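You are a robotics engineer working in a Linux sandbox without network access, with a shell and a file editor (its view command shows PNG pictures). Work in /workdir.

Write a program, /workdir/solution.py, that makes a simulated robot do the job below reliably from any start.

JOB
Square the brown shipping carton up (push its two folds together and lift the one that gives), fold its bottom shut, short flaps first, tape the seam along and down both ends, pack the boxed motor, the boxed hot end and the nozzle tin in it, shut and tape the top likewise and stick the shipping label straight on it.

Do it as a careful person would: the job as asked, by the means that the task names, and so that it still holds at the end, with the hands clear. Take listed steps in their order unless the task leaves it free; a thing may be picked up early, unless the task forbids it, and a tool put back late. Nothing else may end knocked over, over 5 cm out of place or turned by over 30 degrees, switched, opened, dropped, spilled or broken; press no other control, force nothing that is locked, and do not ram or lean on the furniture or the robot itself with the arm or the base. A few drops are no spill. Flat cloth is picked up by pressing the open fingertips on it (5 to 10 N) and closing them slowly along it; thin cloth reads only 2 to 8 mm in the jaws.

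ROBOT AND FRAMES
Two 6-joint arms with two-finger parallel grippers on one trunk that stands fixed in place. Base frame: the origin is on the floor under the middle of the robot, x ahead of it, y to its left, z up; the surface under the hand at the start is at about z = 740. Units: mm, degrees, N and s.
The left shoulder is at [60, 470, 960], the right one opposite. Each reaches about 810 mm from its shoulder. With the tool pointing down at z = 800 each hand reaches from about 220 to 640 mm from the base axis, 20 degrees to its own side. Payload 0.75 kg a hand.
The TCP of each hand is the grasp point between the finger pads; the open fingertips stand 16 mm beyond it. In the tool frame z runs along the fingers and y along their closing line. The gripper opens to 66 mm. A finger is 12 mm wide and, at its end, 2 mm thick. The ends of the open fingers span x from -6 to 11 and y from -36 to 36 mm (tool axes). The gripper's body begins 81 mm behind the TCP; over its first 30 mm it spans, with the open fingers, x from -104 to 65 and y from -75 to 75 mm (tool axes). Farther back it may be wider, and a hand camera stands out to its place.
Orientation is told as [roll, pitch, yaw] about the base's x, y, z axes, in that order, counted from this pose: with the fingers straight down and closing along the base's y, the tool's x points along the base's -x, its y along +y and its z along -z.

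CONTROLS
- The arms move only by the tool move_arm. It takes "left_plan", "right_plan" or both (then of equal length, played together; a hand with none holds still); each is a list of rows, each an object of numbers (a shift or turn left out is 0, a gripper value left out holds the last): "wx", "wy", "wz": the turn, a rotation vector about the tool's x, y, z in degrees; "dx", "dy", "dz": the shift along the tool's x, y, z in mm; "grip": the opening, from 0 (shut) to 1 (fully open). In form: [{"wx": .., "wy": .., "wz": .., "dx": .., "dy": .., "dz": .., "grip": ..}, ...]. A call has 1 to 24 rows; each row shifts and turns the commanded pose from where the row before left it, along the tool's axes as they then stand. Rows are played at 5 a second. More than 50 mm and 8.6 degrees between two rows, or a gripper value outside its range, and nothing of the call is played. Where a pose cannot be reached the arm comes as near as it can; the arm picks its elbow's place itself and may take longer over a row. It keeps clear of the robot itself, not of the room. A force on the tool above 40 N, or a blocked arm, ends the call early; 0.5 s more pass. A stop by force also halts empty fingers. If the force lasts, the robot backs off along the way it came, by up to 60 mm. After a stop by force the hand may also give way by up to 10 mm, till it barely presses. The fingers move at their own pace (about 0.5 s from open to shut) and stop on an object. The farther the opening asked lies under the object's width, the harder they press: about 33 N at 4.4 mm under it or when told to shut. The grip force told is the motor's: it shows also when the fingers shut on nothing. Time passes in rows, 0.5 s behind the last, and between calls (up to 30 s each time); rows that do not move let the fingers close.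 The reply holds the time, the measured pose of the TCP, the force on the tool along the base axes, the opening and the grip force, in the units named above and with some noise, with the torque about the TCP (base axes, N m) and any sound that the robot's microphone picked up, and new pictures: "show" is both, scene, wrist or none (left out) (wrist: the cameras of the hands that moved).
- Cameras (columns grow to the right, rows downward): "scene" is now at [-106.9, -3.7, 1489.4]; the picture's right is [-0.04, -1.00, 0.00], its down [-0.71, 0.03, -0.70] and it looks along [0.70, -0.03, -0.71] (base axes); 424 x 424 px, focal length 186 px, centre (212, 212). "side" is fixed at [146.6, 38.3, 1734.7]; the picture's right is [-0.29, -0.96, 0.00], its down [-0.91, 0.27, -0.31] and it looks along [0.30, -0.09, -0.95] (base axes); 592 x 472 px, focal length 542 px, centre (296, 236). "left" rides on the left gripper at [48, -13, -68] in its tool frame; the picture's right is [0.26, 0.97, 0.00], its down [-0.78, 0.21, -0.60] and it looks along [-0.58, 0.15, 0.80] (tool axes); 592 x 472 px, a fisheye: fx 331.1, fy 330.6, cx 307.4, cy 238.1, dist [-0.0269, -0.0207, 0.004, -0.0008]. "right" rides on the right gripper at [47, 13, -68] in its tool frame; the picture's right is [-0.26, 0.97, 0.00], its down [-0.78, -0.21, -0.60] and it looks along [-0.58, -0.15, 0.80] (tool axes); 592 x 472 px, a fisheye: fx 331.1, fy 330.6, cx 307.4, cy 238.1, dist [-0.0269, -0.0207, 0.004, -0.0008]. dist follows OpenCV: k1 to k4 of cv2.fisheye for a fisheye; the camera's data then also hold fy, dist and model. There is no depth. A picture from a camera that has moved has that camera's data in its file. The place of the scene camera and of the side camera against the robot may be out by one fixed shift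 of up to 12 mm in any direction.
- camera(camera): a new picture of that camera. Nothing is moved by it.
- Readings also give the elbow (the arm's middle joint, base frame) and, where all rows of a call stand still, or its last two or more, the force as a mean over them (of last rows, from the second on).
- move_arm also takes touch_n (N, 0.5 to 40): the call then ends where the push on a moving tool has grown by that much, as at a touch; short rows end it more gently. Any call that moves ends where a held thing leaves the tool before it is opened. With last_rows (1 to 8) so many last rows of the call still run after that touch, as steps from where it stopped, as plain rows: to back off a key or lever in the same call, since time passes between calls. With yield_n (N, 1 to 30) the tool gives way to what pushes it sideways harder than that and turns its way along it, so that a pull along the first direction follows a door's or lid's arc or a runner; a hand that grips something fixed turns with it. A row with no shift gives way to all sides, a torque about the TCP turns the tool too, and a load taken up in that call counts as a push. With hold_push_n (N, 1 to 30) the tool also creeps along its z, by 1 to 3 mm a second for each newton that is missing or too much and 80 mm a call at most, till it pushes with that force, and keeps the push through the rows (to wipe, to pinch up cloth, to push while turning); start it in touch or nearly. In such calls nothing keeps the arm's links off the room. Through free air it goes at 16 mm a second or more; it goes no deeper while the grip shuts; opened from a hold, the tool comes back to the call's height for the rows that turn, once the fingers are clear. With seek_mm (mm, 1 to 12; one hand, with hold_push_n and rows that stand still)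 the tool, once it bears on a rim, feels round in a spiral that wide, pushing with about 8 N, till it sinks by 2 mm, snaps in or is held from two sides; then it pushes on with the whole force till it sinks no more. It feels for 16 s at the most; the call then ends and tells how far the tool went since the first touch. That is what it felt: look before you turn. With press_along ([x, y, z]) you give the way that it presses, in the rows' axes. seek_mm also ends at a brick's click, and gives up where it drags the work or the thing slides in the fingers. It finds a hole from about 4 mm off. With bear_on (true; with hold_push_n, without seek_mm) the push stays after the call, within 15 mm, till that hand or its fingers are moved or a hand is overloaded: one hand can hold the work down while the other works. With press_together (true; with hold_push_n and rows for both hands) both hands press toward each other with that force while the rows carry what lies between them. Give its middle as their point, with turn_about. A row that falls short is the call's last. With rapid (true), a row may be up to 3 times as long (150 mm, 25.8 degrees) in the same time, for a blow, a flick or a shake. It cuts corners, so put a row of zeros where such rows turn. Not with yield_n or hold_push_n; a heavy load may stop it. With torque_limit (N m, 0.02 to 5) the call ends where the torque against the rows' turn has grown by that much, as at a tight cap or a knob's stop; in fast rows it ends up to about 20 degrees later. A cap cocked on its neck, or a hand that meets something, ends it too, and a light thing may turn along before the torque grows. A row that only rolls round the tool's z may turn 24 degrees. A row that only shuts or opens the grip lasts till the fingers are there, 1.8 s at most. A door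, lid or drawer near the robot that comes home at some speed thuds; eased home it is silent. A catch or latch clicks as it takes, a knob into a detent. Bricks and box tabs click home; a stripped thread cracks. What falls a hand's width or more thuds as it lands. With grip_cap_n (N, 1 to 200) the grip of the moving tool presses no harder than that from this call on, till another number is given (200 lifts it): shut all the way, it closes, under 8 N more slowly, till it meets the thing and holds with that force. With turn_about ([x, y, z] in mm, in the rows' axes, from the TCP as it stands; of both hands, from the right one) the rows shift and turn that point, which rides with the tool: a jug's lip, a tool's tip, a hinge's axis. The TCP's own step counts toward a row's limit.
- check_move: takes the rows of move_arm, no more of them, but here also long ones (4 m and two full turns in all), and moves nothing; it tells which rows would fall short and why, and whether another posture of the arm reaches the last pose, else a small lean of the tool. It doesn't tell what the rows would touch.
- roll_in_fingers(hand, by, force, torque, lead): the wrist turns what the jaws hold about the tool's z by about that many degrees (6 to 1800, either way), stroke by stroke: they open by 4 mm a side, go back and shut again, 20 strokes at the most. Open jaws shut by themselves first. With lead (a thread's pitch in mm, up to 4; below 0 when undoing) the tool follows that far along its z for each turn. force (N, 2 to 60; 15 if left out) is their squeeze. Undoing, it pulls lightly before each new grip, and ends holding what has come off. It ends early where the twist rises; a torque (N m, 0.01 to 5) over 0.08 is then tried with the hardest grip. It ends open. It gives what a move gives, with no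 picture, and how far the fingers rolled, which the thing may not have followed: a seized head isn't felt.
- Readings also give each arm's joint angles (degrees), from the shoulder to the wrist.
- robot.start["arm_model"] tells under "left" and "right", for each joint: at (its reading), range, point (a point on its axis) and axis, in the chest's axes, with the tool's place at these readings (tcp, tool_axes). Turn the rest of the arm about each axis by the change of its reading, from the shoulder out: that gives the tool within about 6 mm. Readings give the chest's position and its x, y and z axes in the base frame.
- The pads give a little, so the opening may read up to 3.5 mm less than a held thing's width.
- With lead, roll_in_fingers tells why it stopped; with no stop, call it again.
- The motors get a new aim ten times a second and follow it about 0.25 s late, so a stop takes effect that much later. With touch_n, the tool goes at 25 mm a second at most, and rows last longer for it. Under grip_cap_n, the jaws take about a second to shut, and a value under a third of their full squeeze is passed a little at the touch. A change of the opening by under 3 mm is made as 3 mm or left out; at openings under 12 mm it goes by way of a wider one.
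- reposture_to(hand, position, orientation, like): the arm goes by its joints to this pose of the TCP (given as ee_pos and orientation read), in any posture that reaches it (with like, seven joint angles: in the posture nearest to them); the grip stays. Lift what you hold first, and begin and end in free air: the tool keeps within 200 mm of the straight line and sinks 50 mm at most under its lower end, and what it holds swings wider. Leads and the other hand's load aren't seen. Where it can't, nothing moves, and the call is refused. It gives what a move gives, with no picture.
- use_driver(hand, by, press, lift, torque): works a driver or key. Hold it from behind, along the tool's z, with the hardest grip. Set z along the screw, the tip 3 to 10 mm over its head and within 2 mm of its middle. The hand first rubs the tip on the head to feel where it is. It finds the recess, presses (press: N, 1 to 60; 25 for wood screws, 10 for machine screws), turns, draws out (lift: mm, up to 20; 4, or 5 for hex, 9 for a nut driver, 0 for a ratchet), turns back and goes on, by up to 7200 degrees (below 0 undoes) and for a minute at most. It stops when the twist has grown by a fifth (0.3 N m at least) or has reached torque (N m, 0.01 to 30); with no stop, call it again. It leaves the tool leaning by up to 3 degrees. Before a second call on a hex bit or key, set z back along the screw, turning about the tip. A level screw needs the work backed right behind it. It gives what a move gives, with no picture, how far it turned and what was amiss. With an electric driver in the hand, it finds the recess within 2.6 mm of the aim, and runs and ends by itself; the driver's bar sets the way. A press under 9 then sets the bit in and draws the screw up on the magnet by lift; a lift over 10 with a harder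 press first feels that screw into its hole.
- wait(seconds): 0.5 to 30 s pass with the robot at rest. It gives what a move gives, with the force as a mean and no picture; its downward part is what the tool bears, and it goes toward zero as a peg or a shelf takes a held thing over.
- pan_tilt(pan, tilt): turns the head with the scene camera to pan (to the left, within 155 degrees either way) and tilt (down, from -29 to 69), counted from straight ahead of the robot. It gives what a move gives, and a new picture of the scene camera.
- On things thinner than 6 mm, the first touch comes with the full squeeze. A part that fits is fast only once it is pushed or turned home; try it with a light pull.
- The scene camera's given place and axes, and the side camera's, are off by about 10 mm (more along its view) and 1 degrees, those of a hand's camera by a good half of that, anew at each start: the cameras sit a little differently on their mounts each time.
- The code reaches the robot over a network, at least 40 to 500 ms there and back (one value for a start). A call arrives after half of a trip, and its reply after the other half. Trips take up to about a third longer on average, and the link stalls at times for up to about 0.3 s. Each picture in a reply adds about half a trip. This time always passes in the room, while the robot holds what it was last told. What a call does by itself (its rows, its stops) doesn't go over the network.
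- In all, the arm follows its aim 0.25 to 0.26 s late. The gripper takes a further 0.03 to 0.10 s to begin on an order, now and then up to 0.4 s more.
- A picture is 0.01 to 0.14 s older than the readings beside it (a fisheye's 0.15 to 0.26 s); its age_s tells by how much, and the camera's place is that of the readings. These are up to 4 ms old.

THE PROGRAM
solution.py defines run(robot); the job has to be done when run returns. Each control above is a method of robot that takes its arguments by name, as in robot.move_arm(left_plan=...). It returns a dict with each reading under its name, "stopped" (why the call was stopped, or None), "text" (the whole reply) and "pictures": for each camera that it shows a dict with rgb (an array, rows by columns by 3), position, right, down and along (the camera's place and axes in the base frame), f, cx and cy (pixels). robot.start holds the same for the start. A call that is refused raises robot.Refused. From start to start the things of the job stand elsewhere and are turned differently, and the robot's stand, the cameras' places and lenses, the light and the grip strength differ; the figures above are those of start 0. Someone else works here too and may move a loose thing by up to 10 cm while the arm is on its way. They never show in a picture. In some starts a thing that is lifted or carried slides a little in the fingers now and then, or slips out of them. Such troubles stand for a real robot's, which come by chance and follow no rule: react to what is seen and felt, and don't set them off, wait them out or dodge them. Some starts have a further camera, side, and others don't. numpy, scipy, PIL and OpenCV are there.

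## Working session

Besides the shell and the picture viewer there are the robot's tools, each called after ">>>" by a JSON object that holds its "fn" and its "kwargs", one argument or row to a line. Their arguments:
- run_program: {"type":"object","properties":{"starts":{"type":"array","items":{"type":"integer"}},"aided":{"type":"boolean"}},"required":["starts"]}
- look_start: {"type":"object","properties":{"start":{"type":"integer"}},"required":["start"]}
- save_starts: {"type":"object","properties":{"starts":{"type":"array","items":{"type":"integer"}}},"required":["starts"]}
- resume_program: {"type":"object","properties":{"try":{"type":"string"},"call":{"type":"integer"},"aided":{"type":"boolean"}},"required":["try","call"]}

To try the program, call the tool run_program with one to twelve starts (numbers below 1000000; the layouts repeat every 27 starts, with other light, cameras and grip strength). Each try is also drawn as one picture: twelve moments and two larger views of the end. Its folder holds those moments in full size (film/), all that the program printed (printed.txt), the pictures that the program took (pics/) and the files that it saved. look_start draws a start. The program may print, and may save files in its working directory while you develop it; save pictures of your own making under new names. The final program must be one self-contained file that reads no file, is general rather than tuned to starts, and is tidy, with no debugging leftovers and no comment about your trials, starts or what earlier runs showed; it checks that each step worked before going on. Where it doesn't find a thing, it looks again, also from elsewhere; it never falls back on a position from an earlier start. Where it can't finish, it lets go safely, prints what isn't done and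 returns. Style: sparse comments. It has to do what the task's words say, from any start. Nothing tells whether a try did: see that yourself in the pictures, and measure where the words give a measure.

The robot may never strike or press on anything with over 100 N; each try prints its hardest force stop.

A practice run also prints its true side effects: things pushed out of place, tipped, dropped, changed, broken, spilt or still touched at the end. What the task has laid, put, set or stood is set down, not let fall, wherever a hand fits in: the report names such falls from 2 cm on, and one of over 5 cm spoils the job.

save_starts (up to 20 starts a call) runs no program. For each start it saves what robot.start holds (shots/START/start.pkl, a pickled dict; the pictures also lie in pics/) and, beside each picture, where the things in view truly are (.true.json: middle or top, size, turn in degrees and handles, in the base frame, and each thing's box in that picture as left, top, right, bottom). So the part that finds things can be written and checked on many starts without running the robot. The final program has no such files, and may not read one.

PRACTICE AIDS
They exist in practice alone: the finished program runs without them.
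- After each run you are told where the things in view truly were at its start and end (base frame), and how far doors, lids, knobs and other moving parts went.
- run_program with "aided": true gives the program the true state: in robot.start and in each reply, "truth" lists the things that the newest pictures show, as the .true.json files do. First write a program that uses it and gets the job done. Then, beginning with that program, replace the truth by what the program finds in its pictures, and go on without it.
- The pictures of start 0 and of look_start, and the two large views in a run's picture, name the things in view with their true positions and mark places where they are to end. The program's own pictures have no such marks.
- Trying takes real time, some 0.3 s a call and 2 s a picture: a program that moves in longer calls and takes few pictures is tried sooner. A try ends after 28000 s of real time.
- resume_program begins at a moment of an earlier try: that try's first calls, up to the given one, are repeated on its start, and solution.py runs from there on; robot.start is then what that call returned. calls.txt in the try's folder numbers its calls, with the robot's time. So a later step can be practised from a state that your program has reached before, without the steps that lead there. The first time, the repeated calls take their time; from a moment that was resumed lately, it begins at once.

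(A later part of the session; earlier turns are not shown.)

View /workdir/v/a.png

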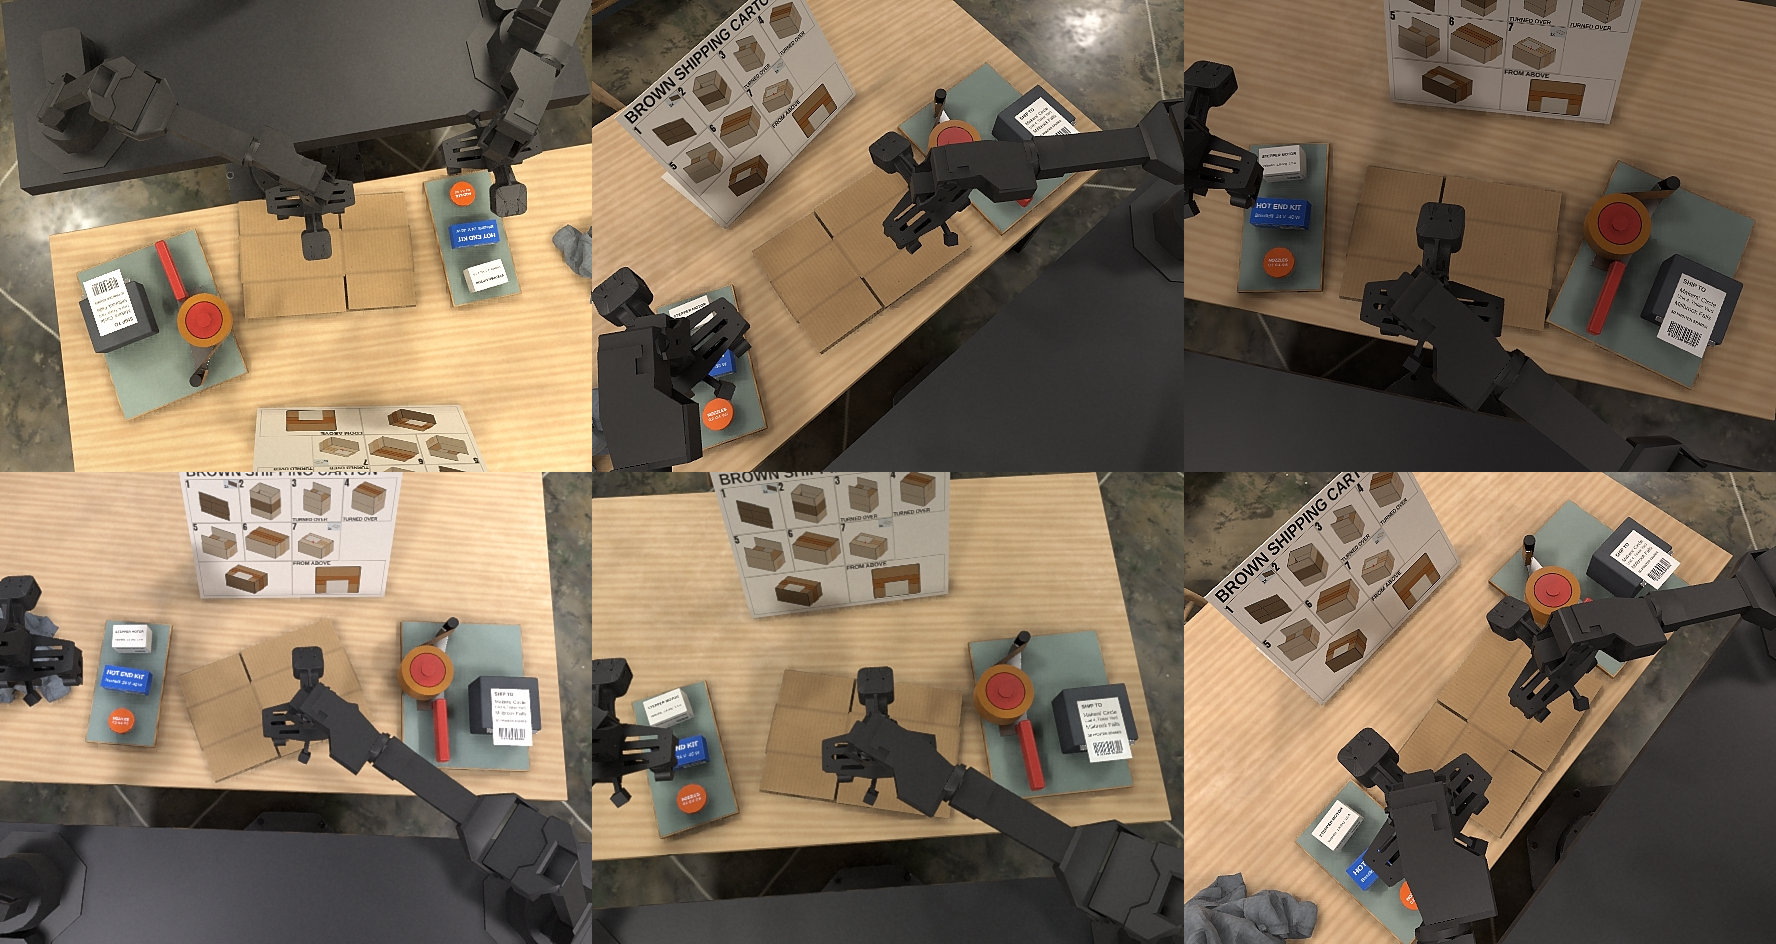

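View /workdir/v/b.png

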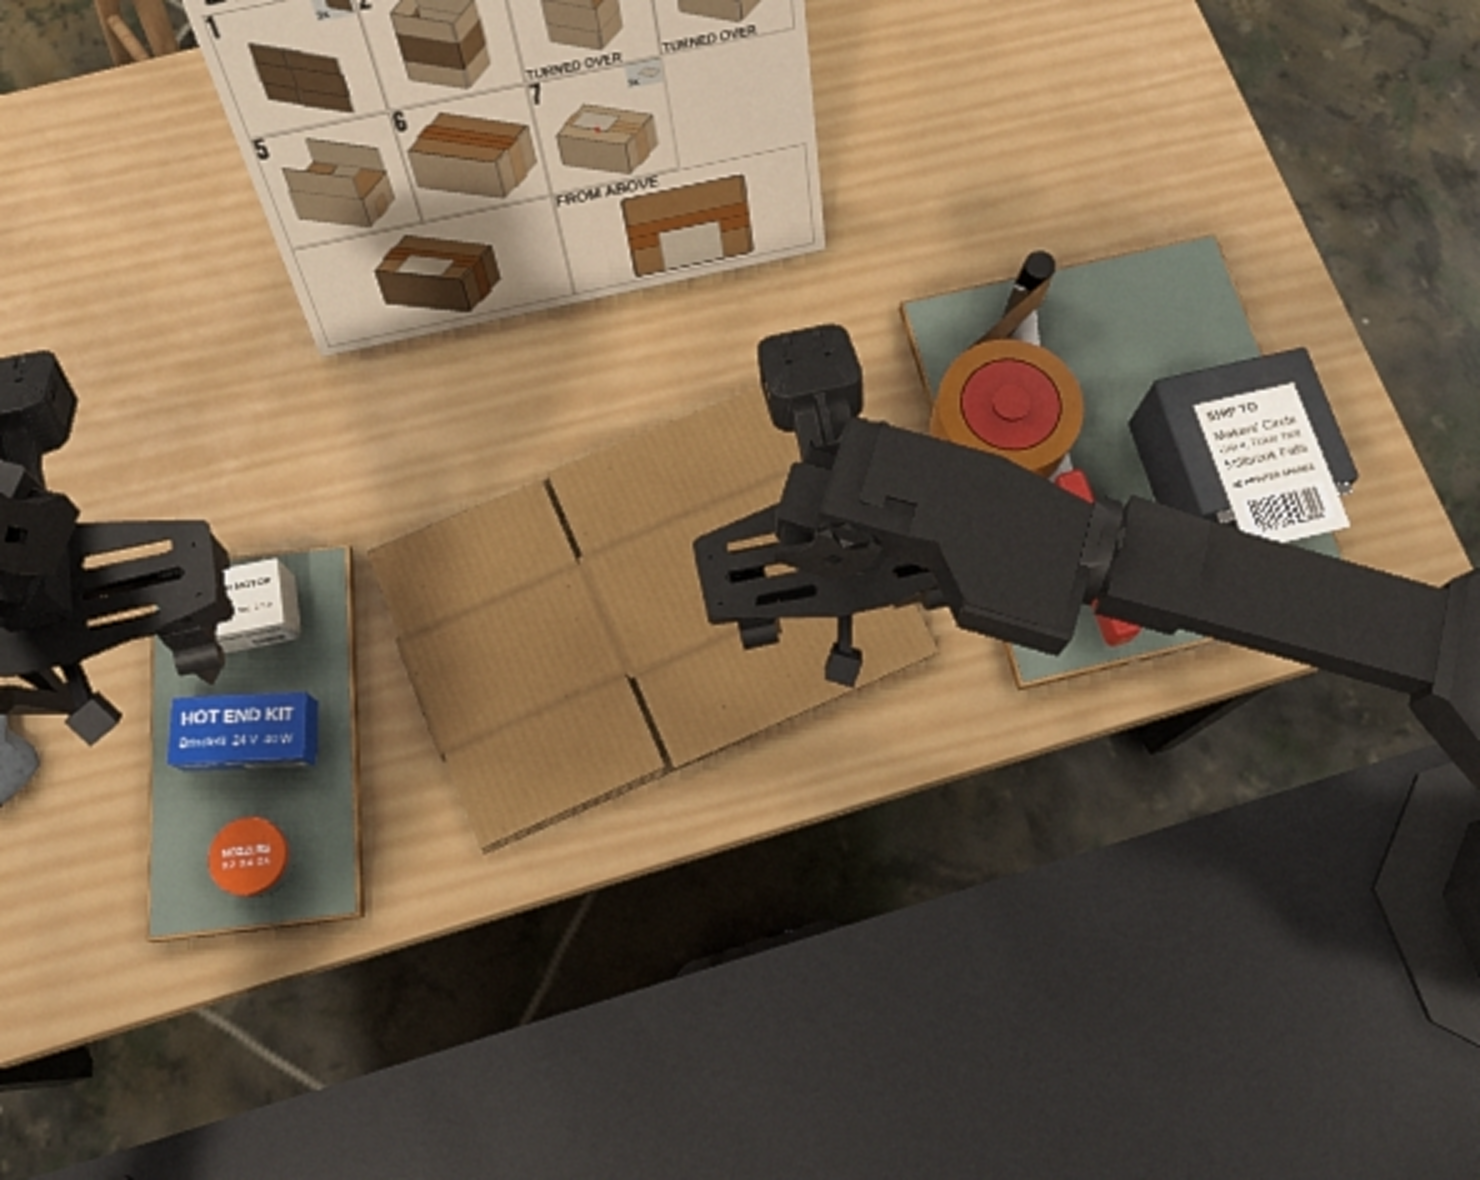

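```bash
cd /workdir; ls; cat > t3.py <<'E'
import pickle, json, glob, numpy as np
for i in range(27):
    s=pickle.load(open(f'shots/{i}/start.pkl','rb'))
    T={}
    for f in glob.glob(f'shots/{i}/pics/*.true.json'):
        for t in json.load(open(f))['things']: T[t['name']]=t
    p=s['pictures']
    print(i,s['left_ee_pos'],s['right_ee_pos'],s['chest position'],p['scene']['position'],round(p['scene']['f']),p['side']['position'],p['side']['along'],p['side']['f'],p['left']['f'],p['left']['cx'], T['brown shipping carton inside']['top'],T['brown shipping carton inside']['yaw'])
names=set()
for f in glob.glob('shots/*/pics/*.true.json'):
    for t in json.load(open(f))['things']: names.add(t['name'])
print(names)
E
python3 t3.py
```

```text
pics
shots
start0
t1.py
t2.py
v
0 [384.6, 282.8, 1072.5] [342.7, -79.2, 994.3] [0.0, -0.1, 960.1] [-106.9   -3.7 1489.4] 186 [ 146.6   38.3 1734.7] [ 0.2951 -0.0882 -0.9514] 542.5 331.1 307.4 [398.0, 94.0, 818.0] -83.0
1 [344.0, 237.6, 1086.5] [349.8, -41.1, 962.8] [0.1, -0.0, 959.9] [-114.9   -5.5 1478.7] 181 [ 605.1 -104.  2130.7] [-0.1727  0.0303 -0.9845] 648.4 331.1 307.4 [369.0, 76.0, 818.0] -96.0
2 [349.7, 304.8, 1093.0] [346.1, -66.5, 991.6] [0.1, 0.0, 960.2] [-1.0440e+02 -1.2000e+00  1.4933e+03] 168 [ 161.   187.2 1740.8] [ 0.2653 -0.2252 -0.9375] 525.2 331.1 307.4 [412.0, 74.0, 818.0] -94.0
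3 [393.1, 273.5, 1059.6] [287.1, -27.9, 1057.0] [0.2, -0.1, 960.0] [-122.4   -1.9 1470.2] 179 [ 236.8  -77.1 1765.7] [ 0.2323  0.0484 -0.9715] 577.0 331.1 307.4 [400.0, 82.0, 818.0] -88.0
4 [406.1, 365.9, 1059.8] [350.2, -36.2, 962.6] [0.1, 0.0, 959.9] [-110.6   -7.2 1484.4] 204 [ 214.8  -17.5 1794.7] [ 0.2134  0.009  -0.9769] 503.5 331.1 307.4 [388.0, 89.0, 818.0] -66.0
5 [354.2, 273.4, 1048.8] [348.8, -47.4, 988.6] [0.2, 0.0, 960.0] [-132.   -11.3 1462.4] 178 [ 198.7  -45.5 1774. ] [ 0.2789 -0.0196 -0.9601] 536.2 331.1 307.4 [424.0, 67.0, 818.0] -102.0
6 [339.9, 243.7, 1093.3] [352.9, -10.4, 997.9] [0.0, 0.0, 959.9] [-121.6   -2.3 1471.1] 216 [ 269.2  236.1 1739.7] [ 0.1724 -0.2143 -0.9614] 527.9 331.1 307.4 [369.0, 89.0, 818.0] -85.0
7 [348.0, 230.2, 1075.8] [346.0, -63.7, 962.8] [-0.0, -0.0, 959.9] [-121.6   -3.4 1471.1] 193 [ 239.2 -153.8 1765.8] [ 0.2421  0.1505 -0.9585] 556.8 331.1 307.4 [374.0, 55.0, 818.0] -91.0
8 [357.1, 216.8, 1055.7] [349.1, -48.2, 991.6] [-0.0, 0.0, 959.9] [-112.2   -9.5 1482.6] 202 [ 676.9 -170.4 1773.9] [-0.2553  0.1139 -0.9601] 494.6 331.1 307.4 [379.0, 62.0, 818.0] -89.0
9 [304.5, 180.7, 1066.5] [286.9, -32.6, 1046.4] [-0.1, 0.0, 960.0] [-110.3  -17.  1486.5] 164 [ 304.9  154.1 1766.2] [ 0.1714 -0.155  -0.9729] 536.3 331.1 307.4 [384.0, 54.0, 818.0] -85.0
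10 [354.0, 296.2, 1021.5] [286.6, -28.4, 1037.9] [0.0, -0.1, 959.9] [-121.5   -9.8 1471.7] 167 [ 311.2 -165.  1766.7] [ 0.1116  0.1486 -0.9826] 470.6 331.1 307.4 [387.0, 80.0, 818.0] -75.0
11 [303.3, 181.8, 1068.1] [344.3, -74.0, 982.8] [-0.1, 0.1, 959.9] [-127.6   -2.1 1465.4] 159 [ 297.8   86.1 1782.8] [ 0.1759 -0.1186 -0.9772] 579.9 331.1 307.4 [429.0, 77.0, 818.0] -93.0
12 [341.9, 240.0, 1047.3] [345.4, -66.7, 962.9] [0.3, 0.1, 959.8] [-125.2   -4.4 1467.7] 218 [ 275.4 -123.6 1772.3] [ 0.1732  0.126  -0.9768] 485.9 331.1 307.4 [407.0, 122.0, 818.0] -94.0
13 [379.7, 344.3, 1005.4] [347.6, -58.5, 1024.9] [-0.1, 0.0, 959.9] [-132.4   -9.4 1461.8] 196 [ 227.9  -32.1 1766.8] [ 0.1671 -0.0416 -0.9851] 505.6 331.1 307.4 [351.0, 74.0, 818.0] -101.0
14 [342.9, 239.1, 1069.7] [348.0, -51.4, 962.5] [0.0, -0.1, 960.2] [-126.5   -3.9 1466.5] 162 [ 281.1  -20.6 1762.3] [ 0.1689 -0.0435 -0.9847] 498.4 331.1 307.4 [410.0, 114.0, 818.0] -109.0
15 [446.8, 400.8, 993.2] [342.9, -80.2, 963.6] [0.0, -0.1, 960.0] [-111.    -1.7 1483.5] 183 [ 234.8  243.7 1717.1] [ 0.265  -0.2387 -0.9342] 530.4 331.1 307.4 [393.0, 75.0, 818.0] -81.0
16 [385.3, 328.8, 1009.5] [339.6, -91.4, 985.7] [-0.1, -0.0, 959.9] [-104.6  -10.5 1494. ] 207 [  36.1  196.6 2052.3] [ 0.325  -0.1815 -0.9281] 648.4 331.1 307.4 [427.0, 93.0, 818.0] -92.0
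17 [413.1, 312.0, 1020.6] [284.5, -49.2, 1039.4] [0.0, 0.1, 959.9] [-115.5   -6.6 1478.1] 185 [ 271.8  420.8 2048.4] [ 0.1594 -0.276  -0.9479] 648.4 331.1 307.4 [416.0, 97.0, 818.0] -97.0
18 [450.0, 344.3, 1024.9] [275.8, -83.6, 1062.4] [-0.1, 0.0, 960.0] [-111.7   -6.2 1482.8] 183 [ 289.3  185.4 1768.4] [ 0.1698 -0.2009 -0.9648] 564.5 331.1 307.4 [354.0, 38.0, 818.0] -72.0
19 [443.8, 369.2, 1043.3] [346.2, -63.0, 963.2] [0.0, 0.1, 959.9] [-104.1   -3.3 1493.9] 176 [ 598.4   26.8 1773.2] [-0.1132 -0.0243 -0.9933] 492.9 331.1 307.4 [427.0, 63.0, 818.0] -86.0
20 [336.3, 247.8, 1082.9] [348.7, -47.5, 1007.8] [0.1, -0.1, 960.0] [-130.8   -6.6 1462.9] 160 [ 300.9 -100.3 1817.1] [ 0.1702  0.0491 -0.9842] 612.4 331.1 307.4 [412.0, 63.0, 818.0] -86.0
21 [364.6, 306.1, 1081.2] [348.4, -47.5, 963.0] [0.1, 0.1, 960.1] [-132.2   -9.6 1462. ] 197 [ 101.7  148.9 2056.6] [ 0.2744 -0.1493 -0.95  ] 648.4 331.1 307.4 [409.0, 91.0, 818.0] -87.0
22 [401.6, 268.1, 991.4] [287.2, -25.9, 1053.1] [-0.2, 0.2, 959.8] [-112.    -3.3 1482.2] 211 [  35.4  -59.4 2084.5] [ 0.3311  0.0189 -0.9434] 648.4 331.1 307.4 [413.0, 83.0, 818.0] -104.0
23 [385.1, 349.4, 1040.8] [352.2, -9.5, 962.0] [0.1, 0.1, 960.0] [-105.4   -8.8 1492.2] 192 [ 156.7  126.3 1733.9] [ 0.293  -0.1646 -0.9418] 564.5 331.1 307.4 [428.0, 107.0, 818.0] -86.0
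24 [424.0, 293.0, 992.1] [350.0, -33.3, 962.5] [-0.1, -0.2, 960.1] [-114.4   -3.5 1479.1] 175 [ 284.   -45.2 1790.9] [ 0.1464  0.0099 -0.9892] 553.1 331.1 307.4 [393.0, 83.0, 818.0] -68.0
25 [351.1, 293.5, 1060.4] [344.7, -71.5, 1004.9] [-0.2, 0.0, 959.9] [-106.    -6.9 1491. ] 220 [ 227.9  125.1 1794.7] [ 0.2018 -0.1505 -0.9678] 571.7 331.1 307.4 [367.0, 80.0, 818.0] -88.0
26 [421.9, 310.2, 1023.3] [347.7, -54.0, 962.4] [-0.1, 0.1, 959.9] [-116.6   -8.4 1476.9] 164 [ 232.4   88.7 1778.7] [ 0.192  -0.1169 -0.9744] 545.4 331.1 307.4 [384.0, 78.0, 818.0] -94.0
{'shipping label', 'brown shipping carton left bottom flap', 'boxed hot end', 'grey work t-shirt', 'brown shipping carton back bottom flap', 'brown shipping carton back top flap', 'brown shipping carton front bottom flap', 'brown shipping carton left wall', 'nozzle tin', 'brown shipping carton front top flap', 'boxed motor', 'packing tool board', 'brown shipping carton', 'brown shipping carton left top flap', 'red tape gun', 'brown shipping carton back wall', 'brown shipping carton inside', 'order board'}
```

>>> {"fn": "look_start", "kwargs": {
  "start": 4
}}

```text
clock: 0.0
left_ee_pos: [406.1, 365.9, 1059.8]
left_orientation: [0.1, 0.7, 0.0]
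left_contact_force: [0.3, -0.8, 0.1]
left_ft_torque: [0.0, 0.04, 0.0]
left_gripper_width: 65.9
left_grip_force: 0.0
left_joint angles: [16.7, 0.8, 0.0, 89.1, 0.1, 90.9, 16.6]
left_elbow: [121.1, 452.0, 1258.9]
right_ee_pos: [350.2, -36.2, 962.6]
right_orientation: [-0.7, 0.5, 0.3]
right_contact_force: [-0.1, 0.2, -0.1]
right_ft_torque: [-0.01, 0.0, 0.0]
right_gripper_width: 65.9
right_grip_force: 0.1
right_joint angles: [56.2, 36.2, 0.0, 54.7, 0.1, 90.0, 55.9]
right_elbow: [184.8, -283.1, 1167.0]
chest position: [0.1, 0.0, 959.9]
chest axes: [[1.0, -0.0004, 0.0], [0.0004, 1.0, 0.0], [0.0, 0.0, 1.0]]
head pan, tilt: [-4.3, 48.2]
pictures: runs/003_start4/pics/000_scene.png, runs/003_start4/pics/000_right.png, runs/003_start4/pics/000_left.png, runs/003_start4/pics/000_side.png
```

```bash
cd /workdir; mkdir -p src; cat > src/base0.py <<'E'
import numpy as np, cv2, pickle, time
from scipy.spatial.transform import Rotation as Rot

R0 = np.diag([-1.0, 1.0, -1.0])
def A(*v): return np.array(v, float)
def unit(v): v = np.asarray(v, float); return v / np.linalg.norm(v)
def rpy2R(o): return Rot.from_euler('xyz', o, degrees=True).as_matrix() @ R0
def R2rpy(R): return Rot.from_matrix(R @ R0).as_euler('xyz', degrees=True)
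def rot(axis, deg): return Rot.from_rotvec(unit(axis) * np.radians(deg)).as_matrix()
def frame(z, x):
    z = unit(z); x = np.asarray(x, float); x = unit(x - z * (x @ z))
    return np.column_stack([x, np.cross(z, x), z])

class Bot:
    def __init__(s, robot):
        s.r = robot; s.last = robot.start; s.cmd = {}
        for h in ('left', 'right'): s.cmd[h] = s.pose(h)
    def pose(s, h):
        return A(*s.last[h + '_ee_pos']), rpy2R(s.last[h + '_orientation'])
    def rows(s, h, p, R, n, grip=None):
        p0, Ra = s.cmd[h]
        w = Rot.from_matrix(Ra.T @ R).as_rotvec() / n
        out = []; Rc = Ra
        for i in range(n):
            d = Rc.T @ (p - p0) / n
            row = dict(zip(('dx', 'dy', 'dz', 'wx', 'wy', 'wz'), map(float, [*d, *np.degrees(w)])))
            if grip is not None: row['grip'] = grip
            out.append(row); Rc = Rc @ Rot.from_rotvec(w).as_matrix()
        return out
    def go(s, left=None, right=None, step=30, **kw):
        T = {h: t for h, t in (('left', left), ('right', right)) if t is not None}
        n = 1
        for h, t in T.items():
            p0, Ra = s.cmd[h]
            n = max(n, int(np.ceil(np.linalg.norm(t[0] - p0) / step)), int(np.ceil(np.degrees(Rot.from_matrix(Ra.T @ t[1]).magnitude()) / 8)))
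        rows = {h: s.rows(h, t[0], t[1], n, t[2] if len(t) > 2 else None) for h, t in T.items()}
        for i in range(0, n, 24):
            s.last = s.r.move_arm(**{h + '_plan': rows[h][i:i + 24] for h in T}, **kw)
            if s.last['stopped']:
                print('STOP', s.last['stopped']); break
        for h, t in T.items():
            s.cmd[h] = (np.array(t[0], float), t[1]) if not s.last['stopped'] else s.pose(h)
            p, R = s.pose(h)
            print(s.last['clock'], h, 'cmd', np.round(t[0], 1), 'err', np.round(p - t[0], 1), np.round(np.degrees(Rot.from_matrix(R @ t[1].T).as_rotvec()), 1), s.last[h + '_contact_force'], s.last[h + '_joint angles'])
        return s.last
E
cat src/base0.py - > solution.py <<'E'

def run(robot):
    t0=time.time()
    b = Bot(robot)
    print([m for m in dir(robot) if not m.startswith('_')])
    print(robot.start.keys())
    b.go(left=(A(300,400,1100),R0), right=(A(300,-400,1100),R0))
    print(b.last['text']); print(b.last.keys())
    for i in range(3): b.go(left=(A(300,400,1100),R0), right=(A(300,-400,1100),R0))
    r=robot.camera(camera='side'); print(r.keys(), r['text'])
    robot.camera(camera='scene')
    print(time.time()-t0)
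    b.go(right=(A(470,-285,900),R0), show='wrist')
    b.go(right=(A(540,-285,870),R0), show='wrist')
    b.go(right=(A(570,-290,850),rot([0,1,0],15)@R0), show='wrist')
    # from the left side
    b.go(right=(A(560,-200,900),rot([0,0,1],-80)@R0))
    b.go(right=(A(570,-190,800),rot([0,0,1],-80)@R0), show='wrist')
    b.go(right=(A(590,-230,790),rot([0,0,1],-80)@R0), show='wrist')
    b.go(right=(A(560,-200,920),rot([0,0,1],-80)@R0))
    b.go(right=(A(580,-400,920),rot([0,0,1],90)@R0))
    b.go(right=(A(580,-380,810),rot([0,0,1],90)@R0), show='wrist')
    b.go(right=(A(590,-350,800),rot([0,0,1],90)@rot([0,1,0],-20)@R0), show='wrist')
    b.go(right=(A(580,-400,950),rot([0,0,1],90)@R0))
    b.go(right=(A(280,-430,950),R0), show='wrist')
    b.go(right=(A(260,-430,800),R0), show='wrist')
    b.go(right=(A(260,-430,1000),R0))
    b.go(left=(A(600,100,950),rot([0,0,1],-20)@rot([0,1,0],-30)@R0), show='both')
    b.go(left=(A(680,100,850),rot([0,0,1],-20)@rot([0,1,0],-30)@R0), show='wrist')
    print(b.last['truth'])
    r=robot.check_move(left_plan=[{'dz':400}]); print(r)
    r=robot.wait(seconds=1); print(r['text'], len(r['truth']))
    print(time.time()-t0)
E
```

```text
(no output)
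```

>>> {"fn": "run_program", "kwargs": {
  "starts": [0],
  "aided": true
}}

```text
start 0: the program ran to its end; ended at 40 s after 24 calls; force stops 1, the hardest at 40 N; side effects: none; picture: runs/004_start0/film.png
truly, at the start (base frame, mm): brown shipping carton middle [442.0, 99.0, 742.0], turned -83.0 degrees; boxed motor middle [524.0, 314.0, 775.0], turned -95.0 degrees; brown shipping carton inside top [398.0, 94.0, 818.0], turned -83.0 degrees; boxed hot end middle [433.0, 330.0, 769.0], turned -104.0 degrees; nozzle tin middle [344.0, 342.0, 766.0], turned -100.0 degrees; shipping label middle [396.0, -428.0, 829.0], turned -93.0 degrees; brown shipping carton back bottom flap middle [373.0, -61.0, 751.0], turned to 0.0 degrees (shut 90.0, open 0.0); brown shipping carton back wall middle [461.0, -50.0, 751.0], turned to 178.0 degrees (shut 90.0, open 0.0); brown shipping carton front bottom flap middle [354.0, 88.0, 742.0], turned to 0.0 degrees (shut 90.0, open 0.0); brown shipping carton left bottom flap middle [354.0, 123.0, 748.0], turned to 0.0 degrees (shut 90.0, open 0.0); brown shipping carton back top flap middle [550.0, -38.0, 751.0], turned to 0.0 degrees (shut 90.0, open 0.0); red tape gun middle [466.0, -283.0, 783.0], turned -1.0 degrees; order board middle [435.0, 330.0, 747.0], turned -100.0 degrees; brown shipping carton left wall middle [438.0, 134.0, 748.0], turned to 2.0 degrees (shut 90.0, open 0.0); brown shipping carton front top flap middle [531.0, 110.0, 742.0], turned to 0.0 degrees (shut 90.0, open 0.0); brown shipping carton left top flap middle [522.0, 145.0, 748.0], turned to 0.0 degrees (shut 90.0, open 0.0)
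truly, at the end (base frame, mm): boxed motor middle [524.0, 314.0, 775.0], turned -95.0 degrees; brown shipping carton inside top [398.0, 94.0, 818.0], turned -83.0 degrees; boxed hot end middle [433.0, 330.0, 769.0], turned -104.0 degrees; nozzle tin middle [344.0, 342.0, 766.0], turned -100.0 degrees; shipping label middle [396.0, -428.0, 829.0], turned -93.0 degrees; brown shipping carton front top flap middle [531.0, 110.0, 742.0], turned to 0.0 degrees (shut 90.0, open 0.0); brown shipping carton left top flap middle [522.0, 145.0, 748.0], turned to 0.0 degrees (shut 90.0, open 0.0); carton leaflet middle [812.0, 8.0, 873.0], turned -93.0 degrees; brown shipping carton back top flap middle [550.0, -38.0, 751.0], turned to 0.0 degrees (shut 90.0, open 0.0); brown shipping carton left wall middle [438.0, 134.0, 748.0], turned to 2.0 degrees (shut 90.0, open 0.0); label feeder middle [421.0, -429.0, 791.0], turned -93.0 degrees; brown shipping carton back wall middle [461.0, -50.0, 751.0], turned to 178.0 degrees (shut 90.0, open 0.0); brown shipping carton left bottom flap middle [354.0, 123.0, 748.0], turned to 0.0 degrees (shut 90.0, open 0.0); packing tool board middle [464.0, -364.0, 747.0], turned -93.0 degrees; brown shipping carton front bottom flap middle [354.0, 88.0, 742.0], turned to 0.0 degrees (shut 90.0, open 0.0); order board middle [435.0, 330.0, 747.0], turned -100.0 degrees
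truly, parts that move: brown shipping carton back bottom flap turns from 90 (shut) to 0 (open) degrees: 0 at the start, 0 to 0 on the way, 0 at the end; brown shipping carton back wall turns from 90 (shut) to 0 (open) degrees: 178 at the start, 178 to 178 on the way, 178 at the end; brown shipping carton front bottom flap turns from 90 (shut) to 0 (open) degrees: 0 at the start, 0 to 0 on the way, 0 at the end; brown shipping carton left bottom flap turns from 90 (shut) to 0 (open) degrees: 0 at the start, 0 to 0 on the way, 0 at the end; brown shipping carton back top flap turns from 90 (shut) to 0 (open) degrees: 0 at the start, 0 to 0 on the way, 0 at the end; brown shipping carton left wall turns from 90 (shut) to 0 (open) degrees: 2 at the start, 2 to 2 on the way, 2 at the end; brown shipping carton front top flap turns from 90 (shut) to 0 (open) degrees: 0 at the start, 0 to 0 on the way, 0 at the end; brown shipping carton left top flap turns from 90 (shut) to 0 (open) degrees: 0 at the start, 0 to 0 on the way, 0 at the end
ut_open': [90.0, 0.0]}, {'name': 'brown shipping carton left wall', 'centre': [438.0, 134.0, 748.0], 'moves': 'turns', 'axis': [-0.99, -0.13, 0.0], 'pivot': [448.0, 60.0, 749.0], 'now': 2.0, 'shut_open': [90.0, 0.0]}, {'name': 'brown shipping carton right top flap', 'centre': [550.0, -74.0, 744.0], 'handles': [[580.0, -70.0, 744.0]], 'moves': 'turns', 'axis': [0.13, -0.99, 0.03], 'pivot': [512.0, -78.0, 744.0], 'now': -0.0, 'shut_open': [90.0, 0.0]}, {'name': 'label feeder', 'centre': [421.0, -429.0, 791.0], 'size': [120.0, 118.0, 75.0], 'yaw': -93.0, 'tilt': 0, 'foot_top_z': [754.0, 829.0]}, {'name': 'brown shipping carton back wall', 'centre': [461.0, -50.0, 751.0], 'moves': 'turns', 'axis': [-0.99, -0.13, 0.0], 'pivot': [475.0, -159.0, 749.0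], 'now': 178.0, 'shut_open': [90.0, 0.0]}, {'name': 'brown shipping carton right wall', 'centre': [466.0, -85.0, 744.0], 'moves': 'turns', 'axis': [-0.99, -0.13, 0.0], 'pivot': [456.0, -10.0, 743.0], 'now': 2.0, 'shut_open': [90.0, 0.0]}, {'name': 'brown shipping carton left bottom flap', 'centre': [354.0, 123.0, 748.0], 'handles': [[327.0, 96.0, 749.0]], 'moves': 'turns', 'axis': [0.13, -0.99, 0.03], 'pivot': [392.0, 128.0, 748.0], 'now': 0.0, 'shut_open': [90.0, 0.0]}, {'name': 'brown shipping carton front bottom flap', 'centre': [354.0, 88.0, 742.0], 'handles': [[320.0, 120.0, 742.0]], 'moves': 'turns', 'axis': [-0.13, 0.99, 0.0], 'pivot': [392.0, 93.0, 742.0], 'now': 0.0, 'shut_open': [90.0, 0.0]}], 'pictures': {}}
clock: 39.5
left_ee_pos: [645.1, 104.5, 920.4]
left_orientation: [-0.2, -30.9, -19.6]
left_contact_force: [-30.7, 20.1, -5.5]
left_mean force: [-25.26, 17.6, 10.47]
left_ft_torque: [-0.11, -0.26, -0.04]
left_gripper_width: 66.1
left_grip_force: 0.1
left_joint angles: [34.1, 62.7, 0.0, 18.2, -7.7, 69.2, 15.2]
left_elbow: [303.0, 305.1, 1044.9]
right_ee_pos: [257.6, -429.0, 996.9]
right_orientation: [0.9, 0.5, 0.1]
right_contact_force: [-0.5, -0.2, -0.7]
right_mean force: [0.96, 0.17, -3.55]
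right_ft_torque: [0.06, -0.09, 0.0]
right_gripper_width: 66.1
right_grip_force: 0.1
right_joint angles: [10.7, -28.7, 0.0, 129.3, 1.0, 79.8, 10.4]
right_elbow: [-29.9, -486.9, 1252.1]
chest position: [0.0, -0.1, 960.1]
chest axes: [[1.0, 0.0, 0.0], [0.0, 1.0, 0.0], [0.0, 0.0, 1.0]]
head pan, tilt: [-2.1, 45.2]
stops so far: 1, the hardest at 40 N
stopped (left hand): the force on the tool passed its limit at 40 N (the readings are from after the stop); the commanded pose is now the measured one 16
48.60689640045166
```

```bash
cd /workdir; cut -c1-330 runs/004_start0/printed.txt | head -75; ls runs/004_start0 runs/004_start0/pics; head -30 runs/004_start0/calls.txt | cut -c1-200
```

```text
['Refused', 'start']
dict_keys(['stopped', 'text', 'clock', 'left_ee_pos', 'left_orientation', 'left_contact_force', 'left_ft_torque', 'left_gripper_width', 'left_grip_force', 'left_joint angles', 'left_elbow', 'right_ee_pos', 'right_orientation', 'right_contact_force', 'right_ft_torque', 'right_gripper_width', 'right_grip_force', 'right_joint angle
3.0 left cmd [ 300.  400. 1100.] err [ 2.1 -0.8 -0.5] [-0.1 -0.3  0.1] [6.8, -3.2, 3.5] [16.3, -20.0, 0.0, 102.9, 0.1, 96.8, 16.3]
3.0 right cmd [ 300. -400. 1100.] err [ 1.9  1.  -1.1] [ 0.7 -0.1 -0.1] [5.1, 1.6, 2.2] [15.8, -20.0, 0.0, 103.1, 0.7, 96.7, 15.9]
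clock: 3.0
left_ee_pos: [302.1, 399.2, 1099.5]
left_orientation: [-0.1, -0.3, 0.1]
left_contact_force: [6.8, -3.2, 3.5]
left_ft_torque: [0.02, -0.27, 0.0]
left_gripper_width: 66.1
left_grip_force: 0.0
left_joint angles: [16.3, -20.0, 0.0, 102.9, 0.1, 96.8, 16.3]
left_elbow: [15.0, 483.0, 1262.2]
right_ee_pos: [301.9, -399.0, 1098.9]
right_orientation: [0.7, -0.1, -0.1]
right_contact_force: [5.1, 1.6, 2.2]
right_ft_torque: [0.0, -0.24, -0.07]
right_gripper_width: 66.1
right_grip_force: 0.0
right_joint angles: [15.8, -20.0, 0.0, 103.1, 0.7, 96.7, 15.9]
right_elbow: [15.0, -483.0, 1262.0]
left joints allow a turn about the tool's z of: [190.0, -150.0]
right joints allow a turn about the tool's z of: [160.0, -190.0]
chest position: [0.0, -0.1, 960.1]
chest axes: [[1.0, 0.0, 0.0], [0.0, 1.0, 0.0], [0.0, 0.0, 1.0]]
head pan, tilt: [-2.1, 45.2]
dict_keys(['stopped', 'text', 'clock', 'left_ee_pos', 'left_orientation', 'left_contact_force', 'left_ft_torque', 'left_gripper_width', 'left_grip_force', 'left_joint angles', 'left_elbow', 'right_ee_pos', 'right_orientation', 'right_contact_force', 'right_ft_torque', 'right_gripper_width', 'right_grip_force', 'right_joint angle
3.7 left cmd [ 300.  400. 1100.] err [ 1.8 -0.8 -0.7] [-0.1 -0.2 -0. ] [6.5, -2.0, 1.8] [16.3, -20.0, 0.0, 102.9, 0.1, 96.8, 16.3]
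3.7 right cmd [ 300. -400. 1100.] err [ 1.5  1.  -1.2] [0.8 0.  0. ] [5.7, 1.3, 3.0] [15.8, -20.0, 0.0, 103.1, 0.8, 96.8, 15.8]
4.5 left cmd [ 300.  400. 1100.] err [ 1.7 -0.7 -0.7] [-0.1 -0.2 -0. ] [6.2, -2.6, 1.3] [16.3, -20.0, 0.0, 103.0, 0.1, 96.9, 16.3]
4.5 right cmd [ 300. -400. 1100.] err [ 1.4  0.9 -1.2] [0.8 0.  0. ] [5.7, 2.1, 3.4] [15.8, -20.0, 0.0, 103.1, 0.8, 96.8, 15.8]
5.2 left cmd [ 300.  400. 1100.] err [ 1.6 -0.7 -0.8] [-0.1 -0.2 -0. ] [5.6, -2.1, 2.6] [16.3, -20.0, 0.0, 103.0, 0.1, 96.9, 16.3]
5.2 right cmd [ 300. -400. 1100.] err [ 1.3  0.8 -1.3] [0.8 0.  0. ] [4.7, 1.5, 2.8] [15.7, -20.0, 0.0, 103.1, 0.8, 96.8, 15.8]
dict_keys(['stopped', 'text', 'taken', 'truth', 'pictures']) taken
5.320489883422852
8.0 right cmd [ 470. -285.  900.] err [-3.4 -2.   0.1] [0.4 0.5 0.1] [-8.2, -4.1, 0.6] [23.9, 22.5, 0.0, 90.0, 0.7, 67.9, 23.5]
9.2 right cmd [ 540. -285.  870.] err [-3.6  1.3 -0.4] [ 0.6  0.3 -0.1] [-10.2, -3.9, 0.0] [21.1, 36.8, 0.0, 71.7, 0.7, 71.6, 20.9]
10.2 right cmd [ 570. -290.  850.] err [-1.7  1.1  1. ] [ 0.7 -0.3 -0.2] [-16.0, -5.2, -0.1] [17.8, 58.9, 0.0, 34.9, 5.2, 100.1, 18.1]
12.9 right cmd [ 560. -200.  900.] err [ -1.5  -0.2 -15.9] [-0.   1.8  0. ] [0.0, 0.3, -5.0] [28.1, 51.9, 0.0, 40.8, 0.9, 88.9, 108.0]
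14.3 right cmd [ 570. -190.  800.] err [ 0.4 -0.8  4.4] [ 0.8  0.3 -0.1] [-5.9, -3.2, 2.1] [28.4, 58.9, 0.0, 42.6, 0.8, 78.4, 108.3]
15.3 right cmd [ 590. -230.  790.] err [-1.1  7.   4. ] [ 1.   0.3 -0.5] [-12.3, -3.6, 4.8] [24.7, 60.1, 0.0, 42.2, 1.0, 77.5, 104.9]
17.0 right cmd [ 560. -200.  920.] err [ -2.    0.3 -16.5] [-0.   1.8  0. ] [-0.1, 0.5, -5.7] [28.2, 51.6, 0.0, 37.7, 0.9, 92.3, 108.2]
22.0 right cmd [ 580. -400.  920.] err [ -1.2   2.  -12.1] [ 0.8  1.5 -0.3] [6.9, 1.7, -2.5] [7.5, 38.3, 0.0, 61.4, 1.0, 81.6, -82.4]
23.3 right cmd [ 580. -380.  810.] err [1.6 2.8 3.8] [1.  0.  0.1] [2.1, -0.8, 2.6] [9.7, 44.7, 0.0, 68.4, 1.0, 66.8, -80.8]
24.5 right cmd [ 590. -350.  800.] err [-2.2  4.2  0.9] [0.5 0.5 0.4] [-12.9, -0.5, 1.3] [5.9, 47.8, 0.0, 67.8, 22.7, 64.7, -94.3]
26.3 right cmd [ 580. -400.  950.] err [ -1.4  -1.4 -17.9] [ 1.2  2.2 -0.2] [1.4, 0.3, -4.7] [7.0, 37.9, 0.0, 57.5, 1.4, 86.6, -83.0]
29.3 right cmd [ 280. -430.  950.] err [ 1.1  1.7 -1.4] [ 1.  -0.1 -0.2] [6.5, 0.6, 1.1] [9.8, -21.4, 0.0, 133.4, 1.1, 67.8, 9.5]
31.1 right cmd [ 260. -430.  800.] err [2.8 3.3 3.1] [ 0.9 -0.4  0.1] [2.5, 0.3, 4.0] [11.3, -1.3, 0.0, 150.7, 1.6, 30.0, 9.8]
33.0 right cmd [ 260. -430. 1000.] err [-3.2  0.8 -5.3] [0.9 0.7 0.1] [0.5, -0.9, -3.8] [10.7, -28.6, 0.0, 129.7, 1.1, 79.6, 10.4]
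36.6 left cmd [600. 100. 950.] err [-1.2  3.  -1.3] [0.3 0.4 0.3] [-13.8, 10.5, -3.0] [36.9, 46.1, 0.0, 44.3, -9.7, 61.6, 19.6]
38.1 left cmd [680. 100. 850.] err [-29.8   1.2  71.9] [-1.4 -2.2  0.2] [-19.2, 12.5, 8.0] [34.1, 64.0, 0.0, 16.0, -7.7, 68.4, 15.2]
[{'name': 'boxed motor', 'centre': [524.0, 314.0, 775.0], 'size': [72.0, 50.0, 42.0], 'yaw': -95.0, 'tilt': 0, 'foot_top_z': [754.0, 796.0]}, {'name': 'brown shipping carton inside', 'top': [398.0, 94.0, 818.0], 'size': [208.0, 138.0], 'yaw': -83.0}, {'name': 'boxed hot end', 'centre': [433.0, 330.0, 769.0], 'size': [96.0, 48.0,
{'stopped': None, 'text': 'left hand would fall short: row 1 (row 1: joint 2 at its end (1 is at the shoulder); short by 396.0 mm and 0.0 degrees; no clear posture reaches the last pose from here)', 'left hand would fall short': 'row 1 (row 1: joint 2 at its end (1 is at the shoulder); short by 396.0 mm and 0.0 degrees; no clear
clock: 39.5
left_ee_pos: [645.1, 104.5, 920.4]
left_orientation: [-0.2, -30.9, -19.6]
left_contact_force: [-30.7, 20.1, -5.5]
left_mean force: [-25.26, 17.6, 10.47]
left_ft_torque: [-0.11, -0.26, -0.04]
left_gripper_width: 66.1
left_grip_force: 0.1
left_joint angles: [34.1, 62.7, 0.0, 18.2, -7.7, 69.2, 15.2]
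left_elbow: [303.0, 305.1, 1044.9]
right_ee_pos: [257.6, -429.0, 996.9]
right_orientation: [0.9, 0.5, 0.1]
right_contact_force: [-0.5, -0.2, -0.7]
right_mean force: [0.96, 0.17, -3.55]
right_ft_torque: [0.06, -0.09, 0.0]
right_gripper_width: 66.1
right_grip_force: 0.1
right_joint angles: [10.7, -28.7, 0.0, 129.3, 1.0, 79.8, 10.4]
right_elbow: [-29.9, -486.9, 1252.1]
chest position: [0.0, -0.1, 960.1]
chest axes: [[1.0, 0.0, 0.0], [0.0, 1.0, 0.0], [0.0, 0.0, 1.0]]
head pan, tilt: [-2.1, 45.2]
runs/004_start0:
calls.txt
film
film.png
pics
printed.txt
solution.py

runs/004_start0/pics:
000_left.json
000_left.png
000_right.json
000_right.png
000_scene.json
000_scene.png
000_side.json
000_side.png
006_side.json
006_side.png
007_scene.json
007_scene.png
008_right.json
008_right.png
009_right.json
009_right.png
010_right.json
010_right.png
013_right.json
013_right.png
014_right.json
014_right.png
018_right.json
018_right.png
019_right.json
019_right.png
021_right.json
021_right.png
023_right.json
023_right.png
025_left.json
025_left.png
025_scene.json
025_scene.png
026_left.json
026_left.png
1 3.0 s move_arm
2 3.7 s move_arm
3 4.5 s move_arm
4 5.2 s move_arm
5 5.3 s camera
6 5.4 s camera
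7 8.0 s move_arm
8 9.2 s move_arm
9 10.2 s move_arm
10 12.9 s move_arm
11 14.3 s move_arm
12 15.3 s move_arm
13 17.0 s move_arm
14 22.0 s move_arm
15 23.3 s move_arm
16 24.5 s move_arm
17 26.3 s move_arm
18 29.3 s move_arm
19 31.1 s move_arm
20 33.0 s move_arm
21 36.6 s move_arm
22 38.1 s move_arm
23 38.2 s check_move
24 39.5 s wait
```

View /workdir/runs/004_start0/film.png

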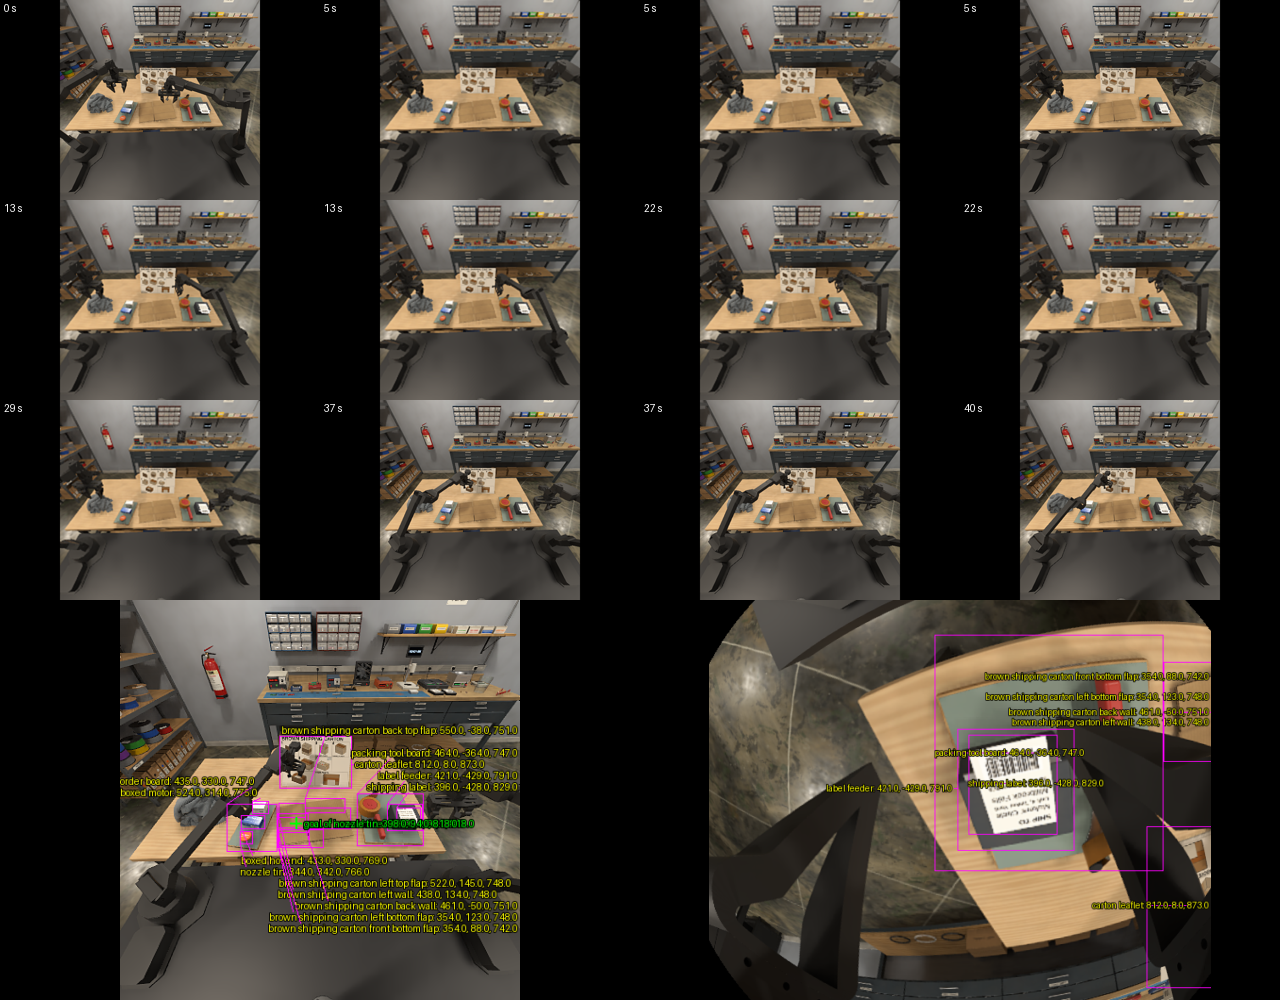

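```bash
cd /workdir; cat > mont.py <<'E'
import sys, cv2, numpy as np, os
# mont.py out cols scale files...
out, cols, sc = sys.argv[1], int(sys.argv[2]), float(sys.argv[3])
ims=[]
for f in sys.argv[4:]:
    im=cv2.imread(f); im=cv2.resize(im,None,fx=sc,fy=sc,interpolation=cv2.INTER_CUBIC if sc>1 else cv2.INTER_AREA)
    cv2.putText(im,os.path.basename(f)[:-4],(3,14),0,0.5,(0,255,255),1); ims.append(im)
H=max(i.shape[0] for i in ims); W=max(i.shape[1] for i in ims)
rows=(len(ims)+cols-1)//cols
M=np.zeros((rows*H,cols*W,3),np.uint8)
for k,im in enumerate(ims): M[k//cols*H:k//cols*H+im.shape[0],k%cols*W:k%cols*W+im.shape[1]]=im
cv2.imwrite(out,M)
E
P=runs/004_start0/pics; python3 mont.py v/a.jpg 3 1 $P/008*png $P/009*png $P/010*png $P/013*png $P/014*png $P/018*png $P/019*png $P/023*png $P/025_left.png; ls runs/004_start0/film; python3 -c "
import cv2,glob
for f in sorted(glob.glob('/workdir/runs/004_start0/film/*'))[:3]: print(f,cv2.imread(f).shape)"
```

```text
00_0s.png
01_5s.png
02_5s.png
03_5s.png
04_13s.png
05_13s.png
06_22s.png
07_22s.png
08_29s.png
09_37s.png
10_37s.png
11_40s.png
/workdir/runs/004_start0/film/00_0s.png (400, 640, 3)
/workdir/runs/004_start0/film/01_5s.png (400, 640, 3)
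/workdir/runs/004_start0/film/02_5s.png (400, 640, 3)
```

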